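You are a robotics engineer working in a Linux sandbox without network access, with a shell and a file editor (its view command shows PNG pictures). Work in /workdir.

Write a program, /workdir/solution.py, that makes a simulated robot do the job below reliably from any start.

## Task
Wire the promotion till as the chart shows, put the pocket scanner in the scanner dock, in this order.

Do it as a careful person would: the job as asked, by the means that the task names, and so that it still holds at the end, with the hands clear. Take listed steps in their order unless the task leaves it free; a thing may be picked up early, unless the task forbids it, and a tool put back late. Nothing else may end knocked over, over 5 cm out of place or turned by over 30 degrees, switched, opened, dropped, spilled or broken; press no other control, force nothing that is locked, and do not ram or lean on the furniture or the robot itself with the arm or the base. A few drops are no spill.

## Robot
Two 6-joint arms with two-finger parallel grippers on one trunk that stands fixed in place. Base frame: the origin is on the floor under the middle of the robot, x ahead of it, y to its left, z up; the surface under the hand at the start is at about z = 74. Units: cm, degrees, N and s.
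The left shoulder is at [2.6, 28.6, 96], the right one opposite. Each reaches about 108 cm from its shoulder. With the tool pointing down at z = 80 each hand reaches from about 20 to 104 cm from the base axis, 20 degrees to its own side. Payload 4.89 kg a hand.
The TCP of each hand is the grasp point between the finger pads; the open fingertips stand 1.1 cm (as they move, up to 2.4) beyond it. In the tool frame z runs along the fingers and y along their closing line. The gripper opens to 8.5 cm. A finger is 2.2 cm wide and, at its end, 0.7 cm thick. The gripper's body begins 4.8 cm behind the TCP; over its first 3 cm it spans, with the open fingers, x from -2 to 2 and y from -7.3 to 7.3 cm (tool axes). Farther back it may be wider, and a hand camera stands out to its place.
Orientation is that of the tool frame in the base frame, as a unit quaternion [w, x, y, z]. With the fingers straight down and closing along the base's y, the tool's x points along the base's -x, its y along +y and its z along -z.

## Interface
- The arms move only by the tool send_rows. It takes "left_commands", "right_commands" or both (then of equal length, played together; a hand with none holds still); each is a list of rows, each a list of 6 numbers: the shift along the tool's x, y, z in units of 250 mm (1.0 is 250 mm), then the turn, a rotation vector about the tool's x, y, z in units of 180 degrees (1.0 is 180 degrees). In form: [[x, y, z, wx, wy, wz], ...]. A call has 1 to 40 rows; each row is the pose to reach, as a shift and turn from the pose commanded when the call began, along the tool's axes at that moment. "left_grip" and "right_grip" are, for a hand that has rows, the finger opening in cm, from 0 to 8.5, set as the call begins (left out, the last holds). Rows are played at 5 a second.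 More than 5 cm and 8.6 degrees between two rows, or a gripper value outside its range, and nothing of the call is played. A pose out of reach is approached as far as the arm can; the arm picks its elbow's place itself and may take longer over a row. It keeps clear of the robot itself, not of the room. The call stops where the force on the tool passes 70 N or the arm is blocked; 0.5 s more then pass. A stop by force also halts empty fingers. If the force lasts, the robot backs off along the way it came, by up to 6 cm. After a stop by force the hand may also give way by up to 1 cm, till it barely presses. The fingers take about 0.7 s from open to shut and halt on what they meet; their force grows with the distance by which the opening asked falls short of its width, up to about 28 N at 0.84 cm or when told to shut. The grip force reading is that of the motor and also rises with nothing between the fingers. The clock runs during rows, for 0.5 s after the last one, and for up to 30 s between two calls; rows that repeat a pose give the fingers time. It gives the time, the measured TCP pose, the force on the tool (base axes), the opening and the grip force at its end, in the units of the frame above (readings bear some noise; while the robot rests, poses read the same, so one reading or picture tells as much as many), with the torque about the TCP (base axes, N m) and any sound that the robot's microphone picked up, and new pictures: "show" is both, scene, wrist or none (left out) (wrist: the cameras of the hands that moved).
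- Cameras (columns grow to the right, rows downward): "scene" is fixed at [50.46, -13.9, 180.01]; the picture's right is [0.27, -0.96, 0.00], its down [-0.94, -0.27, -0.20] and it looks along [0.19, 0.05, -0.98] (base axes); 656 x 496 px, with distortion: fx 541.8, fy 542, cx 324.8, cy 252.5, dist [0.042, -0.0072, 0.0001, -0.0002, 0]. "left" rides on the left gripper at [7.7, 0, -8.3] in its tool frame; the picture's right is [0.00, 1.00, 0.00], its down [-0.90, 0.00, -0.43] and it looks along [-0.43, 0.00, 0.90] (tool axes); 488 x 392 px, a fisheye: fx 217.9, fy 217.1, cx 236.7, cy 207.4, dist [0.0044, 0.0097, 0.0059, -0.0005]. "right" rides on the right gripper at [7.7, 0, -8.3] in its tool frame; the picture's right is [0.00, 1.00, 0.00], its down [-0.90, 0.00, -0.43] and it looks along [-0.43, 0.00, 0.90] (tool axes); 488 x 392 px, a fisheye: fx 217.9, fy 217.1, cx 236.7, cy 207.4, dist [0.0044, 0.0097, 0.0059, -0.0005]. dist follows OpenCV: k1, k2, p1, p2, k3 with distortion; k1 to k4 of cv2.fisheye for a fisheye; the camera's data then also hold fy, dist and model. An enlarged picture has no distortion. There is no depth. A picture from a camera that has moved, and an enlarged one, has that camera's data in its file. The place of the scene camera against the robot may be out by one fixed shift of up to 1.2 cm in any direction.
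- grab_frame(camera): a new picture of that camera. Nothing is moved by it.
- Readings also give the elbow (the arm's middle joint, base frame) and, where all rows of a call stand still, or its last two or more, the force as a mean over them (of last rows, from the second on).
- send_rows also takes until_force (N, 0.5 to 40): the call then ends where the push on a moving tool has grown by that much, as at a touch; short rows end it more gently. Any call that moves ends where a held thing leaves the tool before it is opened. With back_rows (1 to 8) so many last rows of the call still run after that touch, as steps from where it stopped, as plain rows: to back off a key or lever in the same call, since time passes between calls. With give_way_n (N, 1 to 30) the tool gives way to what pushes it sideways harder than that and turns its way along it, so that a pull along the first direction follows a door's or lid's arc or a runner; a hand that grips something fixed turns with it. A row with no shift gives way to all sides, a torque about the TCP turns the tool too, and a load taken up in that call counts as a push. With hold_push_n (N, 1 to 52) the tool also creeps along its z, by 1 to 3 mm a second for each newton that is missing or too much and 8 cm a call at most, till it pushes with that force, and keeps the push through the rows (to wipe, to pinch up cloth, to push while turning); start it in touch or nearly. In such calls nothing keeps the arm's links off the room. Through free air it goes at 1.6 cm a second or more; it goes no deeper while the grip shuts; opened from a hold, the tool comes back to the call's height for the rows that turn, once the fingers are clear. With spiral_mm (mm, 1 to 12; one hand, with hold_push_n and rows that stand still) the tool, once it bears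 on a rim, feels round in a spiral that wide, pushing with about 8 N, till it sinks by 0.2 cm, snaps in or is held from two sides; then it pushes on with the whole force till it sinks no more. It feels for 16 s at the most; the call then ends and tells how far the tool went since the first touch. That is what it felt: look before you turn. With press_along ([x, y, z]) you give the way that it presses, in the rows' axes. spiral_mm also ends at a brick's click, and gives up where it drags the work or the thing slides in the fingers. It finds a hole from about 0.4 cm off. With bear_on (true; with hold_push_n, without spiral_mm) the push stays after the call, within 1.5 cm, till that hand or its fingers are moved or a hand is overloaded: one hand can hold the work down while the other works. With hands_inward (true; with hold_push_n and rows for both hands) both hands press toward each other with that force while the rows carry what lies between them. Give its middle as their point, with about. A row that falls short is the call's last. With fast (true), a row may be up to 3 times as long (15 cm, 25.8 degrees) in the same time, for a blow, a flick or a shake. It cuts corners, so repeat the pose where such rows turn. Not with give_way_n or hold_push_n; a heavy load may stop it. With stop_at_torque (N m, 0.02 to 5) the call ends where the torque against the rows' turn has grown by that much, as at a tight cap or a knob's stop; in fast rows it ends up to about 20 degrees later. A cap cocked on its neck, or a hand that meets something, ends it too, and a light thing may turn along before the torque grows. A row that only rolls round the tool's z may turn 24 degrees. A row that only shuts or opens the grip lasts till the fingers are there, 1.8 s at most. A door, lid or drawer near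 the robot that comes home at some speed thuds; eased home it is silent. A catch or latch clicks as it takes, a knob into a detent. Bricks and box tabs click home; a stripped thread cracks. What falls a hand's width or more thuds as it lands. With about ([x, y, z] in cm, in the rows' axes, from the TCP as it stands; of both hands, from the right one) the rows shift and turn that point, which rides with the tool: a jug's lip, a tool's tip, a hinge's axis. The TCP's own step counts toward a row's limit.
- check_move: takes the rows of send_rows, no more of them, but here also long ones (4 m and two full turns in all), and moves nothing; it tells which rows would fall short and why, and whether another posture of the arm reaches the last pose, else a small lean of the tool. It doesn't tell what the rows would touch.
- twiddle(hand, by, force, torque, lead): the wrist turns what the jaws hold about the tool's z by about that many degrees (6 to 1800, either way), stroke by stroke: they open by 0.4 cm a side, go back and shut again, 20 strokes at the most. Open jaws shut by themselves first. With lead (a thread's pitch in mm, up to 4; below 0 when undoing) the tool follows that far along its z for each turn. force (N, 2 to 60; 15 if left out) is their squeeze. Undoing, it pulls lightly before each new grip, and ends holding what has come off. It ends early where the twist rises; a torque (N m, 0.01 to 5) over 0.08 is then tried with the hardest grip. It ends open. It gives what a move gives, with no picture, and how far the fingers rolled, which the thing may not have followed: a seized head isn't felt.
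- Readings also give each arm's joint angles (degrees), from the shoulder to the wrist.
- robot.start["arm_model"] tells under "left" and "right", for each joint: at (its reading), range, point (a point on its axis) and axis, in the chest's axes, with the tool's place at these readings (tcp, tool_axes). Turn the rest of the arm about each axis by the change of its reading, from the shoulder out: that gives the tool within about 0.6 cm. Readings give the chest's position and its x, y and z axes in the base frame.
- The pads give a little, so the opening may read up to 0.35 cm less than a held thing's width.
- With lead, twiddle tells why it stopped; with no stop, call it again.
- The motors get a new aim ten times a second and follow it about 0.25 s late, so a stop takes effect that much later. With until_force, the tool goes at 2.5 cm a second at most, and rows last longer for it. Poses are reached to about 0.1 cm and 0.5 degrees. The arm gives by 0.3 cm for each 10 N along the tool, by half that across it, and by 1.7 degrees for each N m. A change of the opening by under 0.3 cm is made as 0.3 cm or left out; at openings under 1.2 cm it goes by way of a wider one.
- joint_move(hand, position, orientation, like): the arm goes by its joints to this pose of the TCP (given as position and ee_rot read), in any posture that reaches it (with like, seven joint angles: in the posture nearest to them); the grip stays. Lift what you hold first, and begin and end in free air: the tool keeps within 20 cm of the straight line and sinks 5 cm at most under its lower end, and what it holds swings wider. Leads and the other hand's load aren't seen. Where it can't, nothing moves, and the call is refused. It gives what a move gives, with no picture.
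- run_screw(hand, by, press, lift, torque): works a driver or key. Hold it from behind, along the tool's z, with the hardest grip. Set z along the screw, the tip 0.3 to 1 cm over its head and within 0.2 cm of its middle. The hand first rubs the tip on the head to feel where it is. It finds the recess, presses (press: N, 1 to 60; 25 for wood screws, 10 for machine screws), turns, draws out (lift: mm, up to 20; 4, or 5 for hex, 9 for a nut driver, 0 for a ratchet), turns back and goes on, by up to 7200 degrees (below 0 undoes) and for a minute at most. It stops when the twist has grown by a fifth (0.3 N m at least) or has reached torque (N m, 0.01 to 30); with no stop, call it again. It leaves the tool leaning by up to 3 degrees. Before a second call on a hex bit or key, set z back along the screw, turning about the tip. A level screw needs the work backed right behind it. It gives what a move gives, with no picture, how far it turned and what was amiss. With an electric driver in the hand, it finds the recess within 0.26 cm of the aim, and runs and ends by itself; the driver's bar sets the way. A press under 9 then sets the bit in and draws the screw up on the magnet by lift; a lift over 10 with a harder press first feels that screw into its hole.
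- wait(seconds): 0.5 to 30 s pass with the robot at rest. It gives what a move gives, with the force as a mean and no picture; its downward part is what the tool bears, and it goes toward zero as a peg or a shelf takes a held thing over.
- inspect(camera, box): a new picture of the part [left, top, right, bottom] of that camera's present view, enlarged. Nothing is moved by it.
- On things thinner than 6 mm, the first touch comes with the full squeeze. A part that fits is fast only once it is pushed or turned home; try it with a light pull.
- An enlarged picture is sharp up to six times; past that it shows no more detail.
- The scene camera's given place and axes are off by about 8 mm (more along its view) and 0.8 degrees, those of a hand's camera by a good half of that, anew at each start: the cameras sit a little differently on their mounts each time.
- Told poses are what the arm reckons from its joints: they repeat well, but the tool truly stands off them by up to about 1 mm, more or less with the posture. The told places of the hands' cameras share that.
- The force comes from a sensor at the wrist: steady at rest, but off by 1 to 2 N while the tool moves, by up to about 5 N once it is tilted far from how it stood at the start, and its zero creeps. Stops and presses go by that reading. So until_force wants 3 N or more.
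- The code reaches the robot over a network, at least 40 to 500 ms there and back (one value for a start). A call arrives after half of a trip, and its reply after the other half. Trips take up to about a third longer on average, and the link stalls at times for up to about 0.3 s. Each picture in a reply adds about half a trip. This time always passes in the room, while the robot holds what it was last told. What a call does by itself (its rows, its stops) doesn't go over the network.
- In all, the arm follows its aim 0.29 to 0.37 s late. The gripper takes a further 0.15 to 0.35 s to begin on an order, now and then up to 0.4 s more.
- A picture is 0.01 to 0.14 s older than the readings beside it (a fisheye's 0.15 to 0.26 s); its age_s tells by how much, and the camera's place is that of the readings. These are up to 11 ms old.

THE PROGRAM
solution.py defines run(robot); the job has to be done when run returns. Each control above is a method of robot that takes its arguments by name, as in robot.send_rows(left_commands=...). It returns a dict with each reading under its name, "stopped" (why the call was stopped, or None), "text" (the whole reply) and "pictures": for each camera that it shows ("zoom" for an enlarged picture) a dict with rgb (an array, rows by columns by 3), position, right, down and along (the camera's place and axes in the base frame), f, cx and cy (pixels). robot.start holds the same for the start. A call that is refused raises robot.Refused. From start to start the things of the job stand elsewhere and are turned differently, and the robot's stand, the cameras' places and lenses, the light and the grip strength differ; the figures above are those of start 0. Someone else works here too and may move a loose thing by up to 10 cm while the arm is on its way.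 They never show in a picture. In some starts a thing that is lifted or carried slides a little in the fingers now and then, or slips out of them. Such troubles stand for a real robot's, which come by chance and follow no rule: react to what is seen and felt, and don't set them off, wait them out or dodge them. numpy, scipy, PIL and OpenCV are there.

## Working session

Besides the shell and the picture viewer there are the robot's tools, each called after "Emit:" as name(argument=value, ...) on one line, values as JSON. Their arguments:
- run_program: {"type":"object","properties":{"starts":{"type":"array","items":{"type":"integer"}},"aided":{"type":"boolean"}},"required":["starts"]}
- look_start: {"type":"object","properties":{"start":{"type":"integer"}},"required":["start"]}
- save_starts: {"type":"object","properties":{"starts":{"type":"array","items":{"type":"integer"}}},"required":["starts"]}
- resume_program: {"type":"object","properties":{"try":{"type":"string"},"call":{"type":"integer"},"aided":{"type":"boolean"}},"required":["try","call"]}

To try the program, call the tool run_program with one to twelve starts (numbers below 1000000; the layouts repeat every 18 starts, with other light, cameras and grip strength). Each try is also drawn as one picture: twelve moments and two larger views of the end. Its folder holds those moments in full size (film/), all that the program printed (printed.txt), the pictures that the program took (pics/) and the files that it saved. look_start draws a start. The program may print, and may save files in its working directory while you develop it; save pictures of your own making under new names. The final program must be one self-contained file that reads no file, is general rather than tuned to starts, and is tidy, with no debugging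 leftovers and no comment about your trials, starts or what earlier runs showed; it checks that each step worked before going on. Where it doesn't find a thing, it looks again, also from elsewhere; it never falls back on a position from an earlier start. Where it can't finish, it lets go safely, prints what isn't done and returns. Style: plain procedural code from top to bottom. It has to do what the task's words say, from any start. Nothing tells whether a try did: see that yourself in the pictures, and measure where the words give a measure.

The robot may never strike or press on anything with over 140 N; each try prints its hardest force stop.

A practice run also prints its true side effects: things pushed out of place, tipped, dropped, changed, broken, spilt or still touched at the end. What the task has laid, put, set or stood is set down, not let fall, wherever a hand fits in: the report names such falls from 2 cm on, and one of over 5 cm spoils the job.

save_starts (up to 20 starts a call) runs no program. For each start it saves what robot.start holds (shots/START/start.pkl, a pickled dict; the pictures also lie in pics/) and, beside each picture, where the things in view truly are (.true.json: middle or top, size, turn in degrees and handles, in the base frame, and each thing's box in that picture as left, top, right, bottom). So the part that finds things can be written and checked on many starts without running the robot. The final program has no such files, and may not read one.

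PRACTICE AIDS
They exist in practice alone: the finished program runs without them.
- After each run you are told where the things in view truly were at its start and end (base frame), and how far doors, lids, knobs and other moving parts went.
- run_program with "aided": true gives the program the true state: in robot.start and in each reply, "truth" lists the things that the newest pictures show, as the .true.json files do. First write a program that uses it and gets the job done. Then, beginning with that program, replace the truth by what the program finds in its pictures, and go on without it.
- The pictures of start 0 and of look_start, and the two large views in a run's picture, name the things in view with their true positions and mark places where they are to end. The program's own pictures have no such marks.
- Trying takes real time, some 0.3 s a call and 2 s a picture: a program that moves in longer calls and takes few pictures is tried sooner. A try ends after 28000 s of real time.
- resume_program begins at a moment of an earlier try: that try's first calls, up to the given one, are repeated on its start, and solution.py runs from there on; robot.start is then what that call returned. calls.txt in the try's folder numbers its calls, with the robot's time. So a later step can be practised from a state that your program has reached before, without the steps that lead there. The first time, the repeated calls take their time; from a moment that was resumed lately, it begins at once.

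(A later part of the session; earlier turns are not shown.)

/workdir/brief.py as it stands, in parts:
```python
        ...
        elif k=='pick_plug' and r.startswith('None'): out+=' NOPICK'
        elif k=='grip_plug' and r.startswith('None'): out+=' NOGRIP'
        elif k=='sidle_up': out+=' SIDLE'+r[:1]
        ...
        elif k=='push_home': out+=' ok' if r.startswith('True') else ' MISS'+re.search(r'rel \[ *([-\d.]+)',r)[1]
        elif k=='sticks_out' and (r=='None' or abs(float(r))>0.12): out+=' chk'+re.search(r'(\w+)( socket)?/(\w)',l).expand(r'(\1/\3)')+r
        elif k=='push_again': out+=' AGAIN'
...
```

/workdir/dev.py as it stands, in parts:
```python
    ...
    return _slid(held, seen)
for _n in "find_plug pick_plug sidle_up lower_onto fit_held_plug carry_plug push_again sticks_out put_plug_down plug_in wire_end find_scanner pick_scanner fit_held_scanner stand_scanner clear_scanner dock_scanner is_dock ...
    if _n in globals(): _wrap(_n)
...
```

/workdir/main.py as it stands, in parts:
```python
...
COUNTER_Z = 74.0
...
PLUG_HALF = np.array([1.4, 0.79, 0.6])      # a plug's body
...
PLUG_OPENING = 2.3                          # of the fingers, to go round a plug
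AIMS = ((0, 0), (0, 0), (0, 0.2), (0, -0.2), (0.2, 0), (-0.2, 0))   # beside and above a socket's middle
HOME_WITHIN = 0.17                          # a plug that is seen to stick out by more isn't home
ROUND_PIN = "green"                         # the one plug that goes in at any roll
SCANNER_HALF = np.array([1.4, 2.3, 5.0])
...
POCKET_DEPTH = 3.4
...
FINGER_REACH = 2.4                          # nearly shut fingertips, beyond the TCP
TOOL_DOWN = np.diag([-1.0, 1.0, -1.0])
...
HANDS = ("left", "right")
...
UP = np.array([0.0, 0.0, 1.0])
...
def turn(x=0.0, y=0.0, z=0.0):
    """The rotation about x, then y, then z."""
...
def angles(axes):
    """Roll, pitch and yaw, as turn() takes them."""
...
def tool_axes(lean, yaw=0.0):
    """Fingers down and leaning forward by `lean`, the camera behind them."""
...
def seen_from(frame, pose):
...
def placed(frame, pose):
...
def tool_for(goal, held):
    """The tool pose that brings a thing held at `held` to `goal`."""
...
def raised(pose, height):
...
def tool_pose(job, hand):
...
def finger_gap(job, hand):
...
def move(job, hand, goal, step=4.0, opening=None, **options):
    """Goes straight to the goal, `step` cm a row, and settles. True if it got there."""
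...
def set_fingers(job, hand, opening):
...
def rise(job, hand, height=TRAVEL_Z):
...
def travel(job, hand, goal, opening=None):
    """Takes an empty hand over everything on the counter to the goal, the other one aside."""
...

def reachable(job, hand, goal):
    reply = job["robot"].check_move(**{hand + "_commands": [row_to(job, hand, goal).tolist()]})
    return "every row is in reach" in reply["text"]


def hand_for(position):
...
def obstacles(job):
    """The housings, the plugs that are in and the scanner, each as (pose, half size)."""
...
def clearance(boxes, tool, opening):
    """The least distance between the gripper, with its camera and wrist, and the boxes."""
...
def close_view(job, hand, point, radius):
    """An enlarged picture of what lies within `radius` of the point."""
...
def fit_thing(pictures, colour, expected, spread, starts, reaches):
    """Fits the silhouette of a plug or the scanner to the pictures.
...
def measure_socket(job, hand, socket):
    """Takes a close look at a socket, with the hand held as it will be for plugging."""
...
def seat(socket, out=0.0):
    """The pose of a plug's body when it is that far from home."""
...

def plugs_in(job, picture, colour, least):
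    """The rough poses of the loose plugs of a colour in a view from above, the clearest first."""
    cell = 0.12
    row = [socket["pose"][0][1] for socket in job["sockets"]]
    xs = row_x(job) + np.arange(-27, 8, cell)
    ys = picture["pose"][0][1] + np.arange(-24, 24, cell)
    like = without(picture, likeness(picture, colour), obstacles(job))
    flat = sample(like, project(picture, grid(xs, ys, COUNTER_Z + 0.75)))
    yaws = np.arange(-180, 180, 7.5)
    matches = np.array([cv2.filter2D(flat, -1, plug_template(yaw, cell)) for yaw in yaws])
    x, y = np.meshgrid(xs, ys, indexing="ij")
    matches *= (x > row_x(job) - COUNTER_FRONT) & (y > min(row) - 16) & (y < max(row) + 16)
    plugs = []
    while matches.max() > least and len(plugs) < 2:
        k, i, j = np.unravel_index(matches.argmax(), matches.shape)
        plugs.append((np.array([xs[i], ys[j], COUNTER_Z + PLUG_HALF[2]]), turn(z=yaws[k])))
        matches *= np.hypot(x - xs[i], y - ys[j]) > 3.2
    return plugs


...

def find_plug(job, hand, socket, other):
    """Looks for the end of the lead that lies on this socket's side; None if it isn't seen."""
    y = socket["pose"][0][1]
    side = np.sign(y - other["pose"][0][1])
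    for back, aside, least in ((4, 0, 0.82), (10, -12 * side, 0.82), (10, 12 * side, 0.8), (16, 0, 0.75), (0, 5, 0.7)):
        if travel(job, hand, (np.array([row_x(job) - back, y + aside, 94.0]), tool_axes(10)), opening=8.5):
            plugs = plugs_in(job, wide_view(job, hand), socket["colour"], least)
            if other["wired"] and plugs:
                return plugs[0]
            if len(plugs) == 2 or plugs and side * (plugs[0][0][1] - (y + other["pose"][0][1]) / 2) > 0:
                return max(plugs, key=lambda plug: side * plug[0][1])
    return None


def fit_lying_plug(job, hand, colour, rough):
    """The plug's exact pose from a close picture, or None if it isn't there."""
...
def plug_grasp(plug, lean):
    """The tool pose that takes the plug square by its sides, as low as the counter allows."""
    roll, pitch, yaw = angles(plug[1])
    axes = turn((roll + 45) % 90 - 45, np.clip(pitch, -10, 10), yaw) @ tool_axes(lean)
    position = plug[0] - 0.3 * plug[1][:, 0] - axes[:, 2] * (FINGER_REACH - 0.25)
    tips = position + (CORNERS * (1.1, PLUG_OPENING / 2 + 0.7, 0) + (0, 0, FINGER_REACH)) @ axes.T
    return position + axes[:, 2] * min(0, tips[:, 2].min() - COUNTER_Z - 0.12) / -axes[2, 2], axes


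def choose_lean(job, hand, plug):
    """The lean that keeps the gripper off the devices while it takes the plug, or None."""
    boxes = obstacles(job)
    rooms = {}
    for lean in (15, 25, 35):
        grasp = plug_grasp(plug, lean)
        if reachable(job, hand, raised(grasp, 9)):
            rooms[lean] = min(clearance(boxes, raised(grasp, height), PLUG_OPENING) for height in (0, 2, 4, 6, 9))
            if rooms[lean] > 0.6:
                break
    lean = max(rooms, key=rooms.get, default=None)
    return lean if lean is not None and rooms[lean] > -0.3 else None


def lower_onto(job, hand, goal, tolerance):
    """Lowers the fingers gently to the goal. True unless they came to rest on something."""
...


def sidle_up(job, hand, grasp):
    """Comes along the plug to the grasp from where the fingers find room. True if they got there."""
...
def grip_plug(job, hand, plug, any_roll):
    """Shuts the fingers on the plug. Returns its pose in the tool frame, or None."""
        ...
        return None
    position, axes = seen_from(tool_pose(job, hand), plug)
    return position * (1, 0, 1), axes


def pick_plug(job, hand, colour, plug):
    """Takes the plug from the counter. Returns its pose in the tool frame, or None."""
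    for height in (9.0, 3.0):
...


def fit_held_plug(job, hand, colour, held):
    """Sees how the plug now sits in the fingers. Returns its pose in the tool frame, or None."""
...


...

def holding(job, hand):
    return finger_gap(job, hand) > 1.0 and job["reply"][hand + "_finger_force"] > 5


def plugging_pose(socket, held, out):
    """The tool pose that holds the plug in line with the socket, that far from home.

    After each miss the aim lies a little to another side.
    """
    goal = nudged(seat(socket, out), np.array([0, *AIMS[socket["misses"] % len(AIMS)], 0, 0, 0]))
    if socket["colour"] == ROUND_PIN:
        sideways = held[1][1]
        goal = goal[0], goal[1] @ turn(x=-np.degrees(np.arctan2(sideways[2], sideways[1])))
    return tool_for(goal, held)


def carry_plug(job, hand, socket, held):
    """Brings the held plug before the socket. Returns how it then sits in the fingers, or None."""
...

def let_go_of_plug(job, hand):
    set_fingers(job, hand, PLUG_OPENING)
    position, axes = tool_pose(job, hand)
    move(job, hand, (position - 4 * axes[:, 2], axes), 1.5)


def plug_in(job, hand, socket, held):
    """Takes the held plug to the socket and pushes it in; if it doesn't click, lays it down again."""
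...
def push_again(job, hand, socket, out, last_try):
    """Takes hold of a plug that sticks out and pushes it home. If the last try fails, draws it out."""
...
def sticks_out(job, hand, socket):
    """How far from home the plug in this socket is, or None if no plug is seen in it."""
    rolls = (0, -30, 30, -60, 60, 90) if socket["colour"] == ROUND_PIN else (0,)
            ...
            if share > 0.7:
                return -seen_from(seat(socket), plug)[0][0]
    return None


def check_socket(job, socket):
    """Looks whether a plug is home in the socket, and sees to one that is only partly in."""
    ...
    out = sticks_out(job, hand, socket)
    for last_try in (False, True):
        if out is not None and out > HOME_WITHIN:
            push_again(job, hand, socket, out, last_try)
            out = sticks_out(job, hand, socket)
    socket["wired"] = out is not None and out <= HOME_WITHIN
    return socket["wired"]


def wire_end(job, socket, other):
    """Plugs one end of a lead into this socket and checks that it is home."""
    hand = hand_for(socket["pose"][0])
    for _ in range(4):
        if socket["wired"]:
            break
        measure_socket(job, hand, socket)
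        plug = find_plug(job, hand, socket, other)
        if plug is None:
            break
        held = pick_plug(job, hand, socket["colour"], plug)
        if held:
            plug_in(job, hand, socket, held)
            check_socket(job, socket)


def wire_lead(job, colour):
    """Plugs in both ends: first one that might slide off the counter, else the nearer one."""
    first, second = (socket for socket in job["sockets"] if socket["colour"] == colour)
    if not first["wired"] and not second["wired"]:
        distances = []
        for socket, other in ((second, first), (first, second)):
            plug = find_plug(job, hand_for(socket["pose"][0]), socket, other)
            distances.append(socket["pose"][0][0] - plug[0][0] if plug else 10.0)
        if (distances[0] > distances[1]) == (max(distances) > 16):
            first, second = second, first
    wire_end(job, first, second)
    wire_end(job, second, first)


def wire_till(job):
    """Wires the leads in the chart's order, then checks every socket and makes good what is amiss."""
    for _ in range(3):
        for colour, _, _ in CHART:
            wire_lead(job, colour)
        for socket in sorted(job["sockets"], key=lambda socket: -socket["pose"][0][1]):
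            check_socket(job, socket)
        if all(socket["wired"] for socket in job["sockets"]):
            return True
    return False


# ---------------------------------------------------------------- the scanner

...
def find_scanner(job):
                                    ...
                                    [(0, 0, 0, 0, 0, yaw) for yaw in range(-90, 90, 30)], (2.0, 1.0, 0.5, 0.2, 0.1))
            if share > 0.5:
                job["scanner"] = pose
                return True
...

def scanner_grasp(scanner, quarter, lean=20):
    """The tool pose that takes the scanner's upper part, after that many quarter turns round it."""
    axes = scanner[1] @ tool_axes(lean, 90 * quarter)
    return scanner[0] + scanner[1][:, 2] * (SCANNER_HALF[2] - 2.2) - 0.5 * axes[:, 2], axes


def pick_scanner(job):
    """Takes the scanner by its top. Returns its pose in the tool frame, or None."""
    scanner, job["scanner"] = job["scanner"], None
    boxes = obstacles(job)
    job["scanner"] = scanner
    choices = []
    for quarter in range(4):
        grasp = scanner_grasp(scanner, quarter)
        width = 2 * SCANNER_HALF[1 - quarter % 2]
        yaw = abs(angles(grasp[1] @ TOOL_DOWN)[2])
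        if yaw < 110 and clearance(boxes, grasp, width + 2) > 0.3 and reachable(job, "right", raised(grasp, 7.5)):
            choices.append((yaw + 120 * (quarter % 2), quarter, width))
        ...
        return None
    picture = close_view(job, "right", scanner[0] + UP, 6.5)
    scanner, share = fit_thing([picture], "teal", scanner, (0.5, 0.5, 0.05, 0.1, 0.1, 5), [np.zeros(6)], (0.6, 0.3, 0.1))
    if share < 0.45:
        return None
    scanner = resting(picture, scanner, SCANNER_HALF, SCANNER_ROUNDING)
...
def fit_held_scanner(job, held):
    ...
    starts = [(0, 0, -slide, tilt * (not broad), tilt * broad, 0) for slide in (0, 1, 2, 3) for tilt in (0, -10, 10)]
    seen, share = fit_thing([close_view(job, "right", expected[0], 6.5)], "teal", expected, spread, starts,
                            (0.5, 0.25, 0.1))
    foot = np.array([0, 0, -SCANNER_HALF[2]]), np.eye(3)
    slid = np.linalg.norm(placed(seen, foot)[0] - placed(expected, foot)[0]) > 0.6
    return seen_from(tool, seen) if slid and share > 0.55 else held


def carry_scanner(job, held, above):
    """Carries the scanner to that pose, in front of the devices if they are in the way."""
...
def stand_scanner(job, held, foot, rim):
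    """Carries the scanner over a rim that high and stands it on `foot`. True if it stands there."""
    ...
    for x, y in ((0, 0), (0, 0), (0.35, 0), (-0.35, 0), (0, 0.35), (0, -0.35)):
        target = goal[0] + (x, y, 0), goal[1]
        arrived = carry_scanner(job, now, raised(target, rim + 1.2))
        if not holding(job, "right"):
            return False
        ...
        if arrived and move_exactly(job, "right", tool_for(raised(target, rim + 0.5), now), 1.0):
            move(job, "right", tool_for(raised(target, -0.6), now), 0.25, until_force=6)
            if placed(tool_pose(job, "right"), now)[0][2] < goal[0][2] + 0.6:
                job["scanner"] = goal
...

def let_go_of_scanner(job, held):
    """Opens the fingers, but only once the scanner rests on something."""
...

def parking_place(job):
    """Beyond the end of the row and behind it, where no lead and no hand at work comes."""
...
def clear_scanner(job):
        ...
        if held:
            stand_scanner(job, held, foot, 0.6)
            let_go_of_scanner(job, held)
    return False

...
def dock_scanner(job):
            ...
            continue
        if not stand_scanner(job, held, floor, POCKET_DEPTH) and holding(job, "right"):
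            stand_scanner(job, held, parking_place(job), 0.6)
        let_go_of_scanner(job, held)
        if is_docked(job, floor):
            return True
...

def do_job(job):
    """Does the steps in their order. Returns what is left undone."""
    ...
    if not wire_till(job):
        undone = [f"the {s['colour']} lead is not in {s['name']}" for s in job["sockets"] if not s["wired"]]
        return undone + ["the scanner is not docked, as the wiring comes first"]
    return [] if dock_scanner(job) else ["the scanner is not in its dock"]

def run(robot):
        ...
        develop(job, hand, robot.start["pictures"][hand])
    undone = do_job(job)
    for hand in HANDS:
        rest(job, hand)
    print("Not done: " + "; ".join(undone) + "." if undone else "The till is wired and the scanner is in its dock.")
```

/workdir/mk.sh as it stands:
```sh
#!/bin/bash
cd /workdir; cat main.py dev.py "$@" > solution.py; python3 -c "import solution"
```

```bash
cd /workdir && cp main.py main_011.py && python3 - <<'E'
s=open('main.py').read()
def rep(a,b,n=1):
    global s
    assert s.count(a)==n,(s.count(a),a)
    s=s.replace(a,b)
rep('''HOME_WITHIN = 0.17                          # a plug that is seen to stick out by more isn't home
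''','''HOME_WITHIN = (0.11, 0.2)                   # how far out a plug may look, before and after another push
''')
rep('''    roll, pitch, yaw = angles(plug[1])
    axes = turn((roll + 45) % 90 - 45, np.clip(pitch, -10, 10), yaw) @ tool_axes(lean)
''','''    roll, pitch, yaw = angles(plug[1])
    axes = turn(np.clip((roll + 45) % 90 - 45, -15, 15), np.clip(pitch, -10, 10), yaw) @ tool_axes(lean)
''')
rep('''    position, axes = seen_from(tool_pose(job, hand), plug)
    return position * (1, 0, 1), axes

''','''    position, axes = seen_from(tool_pose(job, hand), plug)
    roll = np.degrees(np.arctan2(-axes[1, 2], axes[1, 1]))
    return position * (1, 0, 1), axes @ turn(x=45 - (roll + 45) % 90)

''')
rep('''def let_go_of_plug(job, hand):
    set_fingers(job, hand, PLUG_OPENING)
    position, axes = tool_pose(job, hand)
    move(job, hand, (position - 4 * axes[:, 2], axes), 1.5)
''','''def let_go_of_plug(job, hand):
    """Opens a little, draws back, and opens wide so that no cable stays caught between the fingers."""
    set_fingers(job, hand, PLUG_OPENING)
    position, axes = tool_pose(job, hand)
    move(job, hand, (position - 4 * axes[:, 2], axes), 1.5)
    set_fingers(job, hand, 6.0)
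''')
rep('''    """How far from home the plug in this socket is, or None if no plug is seen in it."""''',
    '''    """How far from home the plug in this socket is, at its worse side; None if no plug is seen."""''')
rep('''                return -seen_from(seat(socket), plug)[0][0]
''','''                position, axes = seen_from(seat(socket), plug)
                return PLUG_HALF[1] * abs(axes[1, 0]) - position[0]
''')
rep('''    for last_try in (False, True):
        if out is not None and out > HOME_WITHIN:
            push_again(job, hand, socket, out, last_try)
            out = sticks_out(job, hand, socket)
    socket["wired"] = out is not None and out <= HOME_WITHIN
''','''    for limit, last_try in zip(HOME_WITHIN, (False, True)):
        if out is not None and out > limit:
            push_again(job, hand, socket, out, last_try)
            out = sticks_out(job, hand, socket)
    socket["wired"] = out is not None and out <= HOME_WITHIN[1]
''')
rep('''def plugs_in(job, picture, colour, least):
    """The rough poses of the loose plugs of a colour in a view from above, the clearest first."""''',
'''def plugs_in(job, picture, colour, least, mistaken):
    """The rough poses of the loose plugs of a colour in a view from above, the clearest first."""''')
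rep('''    plugs = []
    while matches.max() > least''','''    for position in mistaken:
        matches *= np.hypot(x - position[0], y - position[1]) > 2.0
    plugs = []
    while matches.max() > least''')
rep('''def find_plug(job, hand, socket, other):
    """Looks for the end of the lead that lies on this socket's side; None if it isn't seen."""''',
'''def find_plug(job, hand, socket, other, mistaken=()):
    """Looks for the end of the lead that lies on this socket's side; None if it isn't seen.

    What lies at the mistaken places is passed over.
    """''')
rep('''socket["colour"], least)''','''socket["colour"], least, mistaken)''')
a=s.index('def wire_end('); b=s.index('# ---------------------------------------------------------------- the scanner')
s=s[:a]+'''def wire_end(job, socket, other):
    """Plugs one end of a lead into this socket and checks that it is home."""
    hand = hand_for(socket["pose"][0])
    mistaken = []
    for _ in range(5):
        if socket["wired"]:
            break
        measure_socket(job, hand, socket)
        plug = find_plug(job, hand, socket, other, mistaken)
        if plug is None and not mistaken:
            break
        if plug is None:
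            mistaken = []
            continue
        exact = hover_over_plug(job, hand, socket["colour"], plug)
        if exact is None:
            mistaken.append(plug[0])
            continue
        held = pick_plug(job, hand, socket["colour"], exact)
        if held:
            plug_in(job, hand, socket, held)
            check_socket(job, socket)


def plan_wiring(job):
    """The leads that are not yet in, each as its two sockets, in a safe order.

    Plugs that lie close to the till come first, before other leads cover them. Of a lead's
    ends, one that might slide off the counter comes first, else the one nearer its socket.
    """
    leads = list(zip(job["sockets"][0::2], job["sockets"][1::2]))
    ends = [end for lead in leads for end in (lead, lead[::-1]) if not end[0]["wired"]]
    distances = {socket["name"]: 0.0 for socket in job["sockets"]}
    for socket, other in sorted(ends, key=lambda end: end[0]["pose"][0][1]):
        plug = find_plug(job, hand_for(socket["pose"][0]), socket, other)
        distances[socket["name"]] = socket["pose"][0][0] - plug[0][0] if plug else 10.0
    leads.sort(key=lambda lead: min(distances[lead[0]["name"]], 9.0))
    return [sorted(lead, key=lambda socket: distances[socket["name"]],
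                   reverse=bool(max(distances[socket["name"]] for socket in lead) > 16)) for lead in leads]


def wire_till(job):
    """Wires the leads, then checks every socket and makes good what is amiss."""
    for _ in range(3):
        for first, second in plan_wiring(job):
            wire_end(job, first, second)
            wire_end(job, second, first)
        for socket in sorted(job["sockets"], key=lambda socket: -socket["pose"][0][1]):
            check_socket(job, socket)
        if all(socket["wired"] for socket in job["sockets"]):
            return True
    return False


'''+s[b:]
a=s.index('def pick_plug('); b=s.index('def fit_held_plug(')
s=s[:a]+'''def hover_over_plug(job, hand, colour, plug):
    """Brings the fingers just above the plug, looking twice. Returns its exact pose, or None."""
    for height in (9.0, 3.0):
        grasp = choose_grasp(job, hand, plug)
        if grasp is None:
            return None
        hover = raised(grasp, height)
        if not (travel(job, hand, hover, PLUG_OPENING) if height > 5 else move(job, hand, hover, 2.0)):
            return None
        plug = fit_lying_plug(job, hand, colour, plug)
        if plug is None:
            return None
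    return plug


def pick_plug(job, hand, colour, plug):
    """Takes the plug from the counter. Returns its pose in the tool frame, or None."""
    grasp = choose_grasp(job, hand, plug)
    if grasp and (lower_onto(job, hand, grasp, 0.3) or sidle_up(job, hand, grasp)):
        return grip_plug(job, hand, plug, colour == ROUND_PIN)
    return None


'''+s[b:]
a=s.index('def choose_lean('); b=s.index('def lower_onto(')
s=s[:a]+'''def choose_grasp(job, hand, plug):
    """The grasp whose lean keeps the gripper off the devices while it takes the plug, or None."""
    boxes = obstacles(job)
    best, most_room = None, -0.3
    for lean in (15, 25, 35):
        grasp = plug_grasp(plug, lean)
        room = min(clearance(boxes, raised(grasp, height), PLUG_OPENING) for height in (0, 2, 4, 6, 9))
        if most_room < min(room, 0.6) and reachable(job, hand, raised(grasp, 9)):
            best, most_room = grasp, room
    return best


'''+s[b:]
# scanner
rep('''def scanner_grasp(scanner, quarter, lean=20):
    """The tool pose that takes the scanner's upper part, after that many quarter turns round it."""
    axes = scanner[1] @ tool_axes(lean, 90 * quarter)
    return scanner[0] + scanner[1][:, 2] * (SCANNER_HALF[2] - 2.2) - 0.5 * axes[:, 2], axes
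''','''def scanner_grasp(scanner, quarter, depth, lean):
    """The tool pose that takes the scanner that far below its top, after so many quarter turns round it."""
    axes = scanner[1] @ tool_axes(lean, 90 * quarter)
    return scanner[0] + scanner[1][:, 2] * (SCANNER_HALF[2] - depth) - 0.5 * axes[:, 2], axes


def choose_scanner_grasp(job, scanner):
    """The quarter turns, depth and lean of the best grasp for which there is room, or None."""
    boxes = obstacles({**job, "scanner": None})
    choices = []
    for quarter, depth, lean in itertools.product(range(4), (2.2, 1.4, 0.6), (20, 10, 30)):
        grasp = scanner_grasp(scanner, quarter, depth, lean)
        yaw = abs(angles(grasp[1] @ TOOL_DOWN)[2])
        if yaw < 110 and clearance(boxes, grasp, 2 * SCANNER_HALF[1 - quarter % 2] + 2) > 0.3:
            choices.append((yaw + 120 * (quarter % 2) - 80 * depth + 3 * abs(lean - 20), quarter, depth, lean))
    for _, *choice in sorted(choices):
        if reachable(job, "right", raised(scanner_grasp(scanner, *choice), 7.5)):
            return choice
    return None
''')
a=s.index('def pick_scanner('); b=s.index('    picture = close_view(job, "right", scanner[0] + UP, 6.5)')
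s=s[:a]+'''def pick_scanner(job):
    """Takes the scanner by its top. Returns its pose in the tool frame, or None."""
    scanner = job["scanner"]
    choice = choose_scanner_grasp(job, scanner)
    if choice is None:
        return None
    quarter, depth, _ = choice
    width = 2 * SCANNER_HALF[1 - quarter % 2]
    if not travel(job, "right", raised(scanner_grasp(scanner, *choice), 4.3 + depth), opening=width + 2):
        return None
'''+s[b:]
rep('''    scanner, share = fit_thing([picture], "teal", scanner, (0.5, 0.5, 0.05, 0.1, 0.1, 5), [np.zeros(6)], (0.6, 0.3, 0.1))
''','''    scanner, share = fit_thing([picture], "teal", scanner, (0.5, 0.5, 0.05, 0.1, 0.1, 5), [np.zeros(6)],
                               (0.6, 0.3, 0.1))
''')
rep('''    grasp = scanner_grasp(scanner, quarter)
    if not move''','''    grasp = scanner_grasp(scanner, *choice)
    if not move''')
rep('''    seen, share = fit_thing([close_view(job, "right", expected[0], 6.5)], "teal", expected, spread, starts,
                            (0.5, 0.25, 0.1))
    foot = np.array([0, 0, -SCANNER_HALF[2]]), np.eye(3)
    slid = np.linalg.norm(placed(seen, foot)[0] - placed(expected, foot)[0]) > 0.6
    return seen_from(tool, seen) if slid and share > 0.55 else held
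''','''    pictures = [close_view(job, "right", expected[0], 6.5)]
    _, unmoved_share = fit_thing(pictures, "teal", expected, spread, [np.zeros(6)], (0.25, 0.1))
    seen, share = fit_thing(pictures, "teal", expected, spread, starts, (0.5, 0.25, 0.1))
    return seen_from(tool, seen) if share > max(0.55, unmoved_share + 0.1) else held
''')
rep('''tool_for(raised(target, -0.6), now), 0.25, until_force=6)
            if placed(tool_pose(job, "right"), now)[0][2] < goal[0][2] + 0.6:''','''tool_for(raised(target, -1.5), now), 0.25, until_force=6)
            if placed(tool_pose(job, "right"), now)[0][2] < goal[0][2] + 1.4:''')
rep('''            if share > 0.5:
                job["scanner"] = pose''','''            if share > 0.6:
                job["scanner"] = pose''')
open('main.py','w').write(s)
d=open('dev.py').read()
d=d.replace("find_plug pick_plug sidle_up","find_plug hover_over_plug pick_plug choose_scanner_grasp sidle_up")
open('dev.py','w').write(d)
b=open('brief.py').read()
b=b.replace("        elif k=='grip_plug'","        elif k=='hover_over_plug' and r.startswith('None'): out+=' NOHOVER'\n        elif k=='grip_plug'").replace("abs(float(r))>0.12","abs(float(r))>0.09")
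open('brief.py','w').write(b)
E
python3 - <<'E'
import sys; sys.path.insert(0,'/workdir')
import numpy as np, main as M
np.set_printoptions(precision=2,suppress=True)
# check roll squaring
for roll in (0,10,35,50,80,-35,-60):
    plug=(np.array([70,0,74.6]),M.turn(roll,0,20))
    tool=M.plug_grasp(plug,15)
    p,axes=M.seen_from(tool,plug)
    r=np.degrees(np.arctan2(-axes[1,2],axes[1,1]))
    a2=axes@M.turn(x=45-(r+45)%90)
    print(roll,round(r,1),a2[1],M.angles(tool[1]@a2))
E
```

```text
0 -0.0 [-0.  1.  0.] [ 0.  0. 20.]
10 -0.0 [-0.  1.  0.] [10.  0. 20.]
35 20.0 [-0.  1. -0.] [15.  0. 20.]
50 65.0 [ 0.  0. -1.] [75.  0. 20.]
80 90.0 [-0. -0. -1.] [80.  0. 20.]
-35 -20.0 [-0.  1.  0.] [-15.   0.  20.]
-60 -75.0 [-0. -0.  1.] [-75.   0.  20.]
```

```bash
cd /workdir && python3 - <<'E'
s=open('main.py').read()
def rep(a,b,n=1):
    global s
    assert s.count(a)==n,(s.count(a),a)
    s=s.replace(a,b)
a=s.index('def let_go_of_scanner('); b=s.index('def parking_place(')
s=s[:a]+s[b:]
rep('''def holding(job, hand):
    return finger_gap(job, hand) > 1.0 and job["reply"][hand + "_finger_force"] > 5


''','')
rep('''def reachable(job, hand, goal):''','''def holding(job, hand):
    return finger_gap(job, hand) > 1.0 and job["reply"][hand + "_finger_force"] > 5


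def set_down(job, hand):
    """Lowers whatever the hand holds till it rests on something."""
    if holding(job, hand):
        here = tool_pose(job, hand)
        move(job, hand, raised(here, COUNTER_Z + FINGER_REACH + 0.3 - here[0][2]), 0.25, until_force=5)


def let_go(job, hand):
    set_fingers(job, hand, min(8.5, finger_gap(job, hand) + 2))
    rise(job, hand)


def reachable(job, hand, goal):''')
rep('''            stand_scanner(job, held, foot, 0.6)
            let_go_of_scanner(job, held)
''','''            if not stand_scanner(job, held, foot, 0.6):
                set_down(job, "right")
            let_go(job, "right")
''')
rep('''        if not stand_scanner(job, held, floor, POCKET_DEPTH) and holding(job, "right"):
            stand_scanner(job, held, parking_place(job), 0.6)
        let_go_of_scanner(job, held)
''','''        if not stand_scanner(job, held, floor, POCKET_DEPTH) and not stand_scanner(job, held, parking_place(job), 0.6):
            set_down(job, "right")
        let_go(job, "right")
''')
rep('''        target = goal[0] + (x, y, 0), goal[1]
        arrived = carry_scanner(job, now, raised(target, rim + 1.2))
''','''        target = goal[0] + (x, y, 0), goal[1]
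        arrived = holding(job, "right") and carry_scanner(job, now, raised(target, rim + 1.2))
''')
rep('''    undone = do_job(job)
    for hand in HANDS:
''','''    try:
        undone = do_job(job)
    except robot.Refused as refusal:
        undone = [f"the work broke off, as the robot refused a call ({refusal})", *loose_ends(job)]
        for hand in HANDS:
            set_down(job, hand)
            let_go(job, hand)
    for hand in HANDS:
''')
rep('''        undone = [f"the {s['colour']} lead is not in {s['name']}" for s in job["sockets"] if not s["wired"]]
        return undone + ["the scanner is not docked, as the wiring comes first"]
''','''        return loose_ends(job)
''')
rep('''def do_job(job):''','''def loose_ends(job):
    """What is undone when the work ends early; the scanner is docked only after the wiring."""
    return [f"the {socket['colour']} lead is not in {socket['name']}"
            for socket in job["sockets"] if not socket["wired"]] + ["the scanner is not in its dock"]


def do_job(job):''')
open('main.py','w').write(s)
E
./mk.sh; python3 -m pyflakes main.py 2>/dev/null; awk 'length>120' main.py
```

```text
(no output)
```

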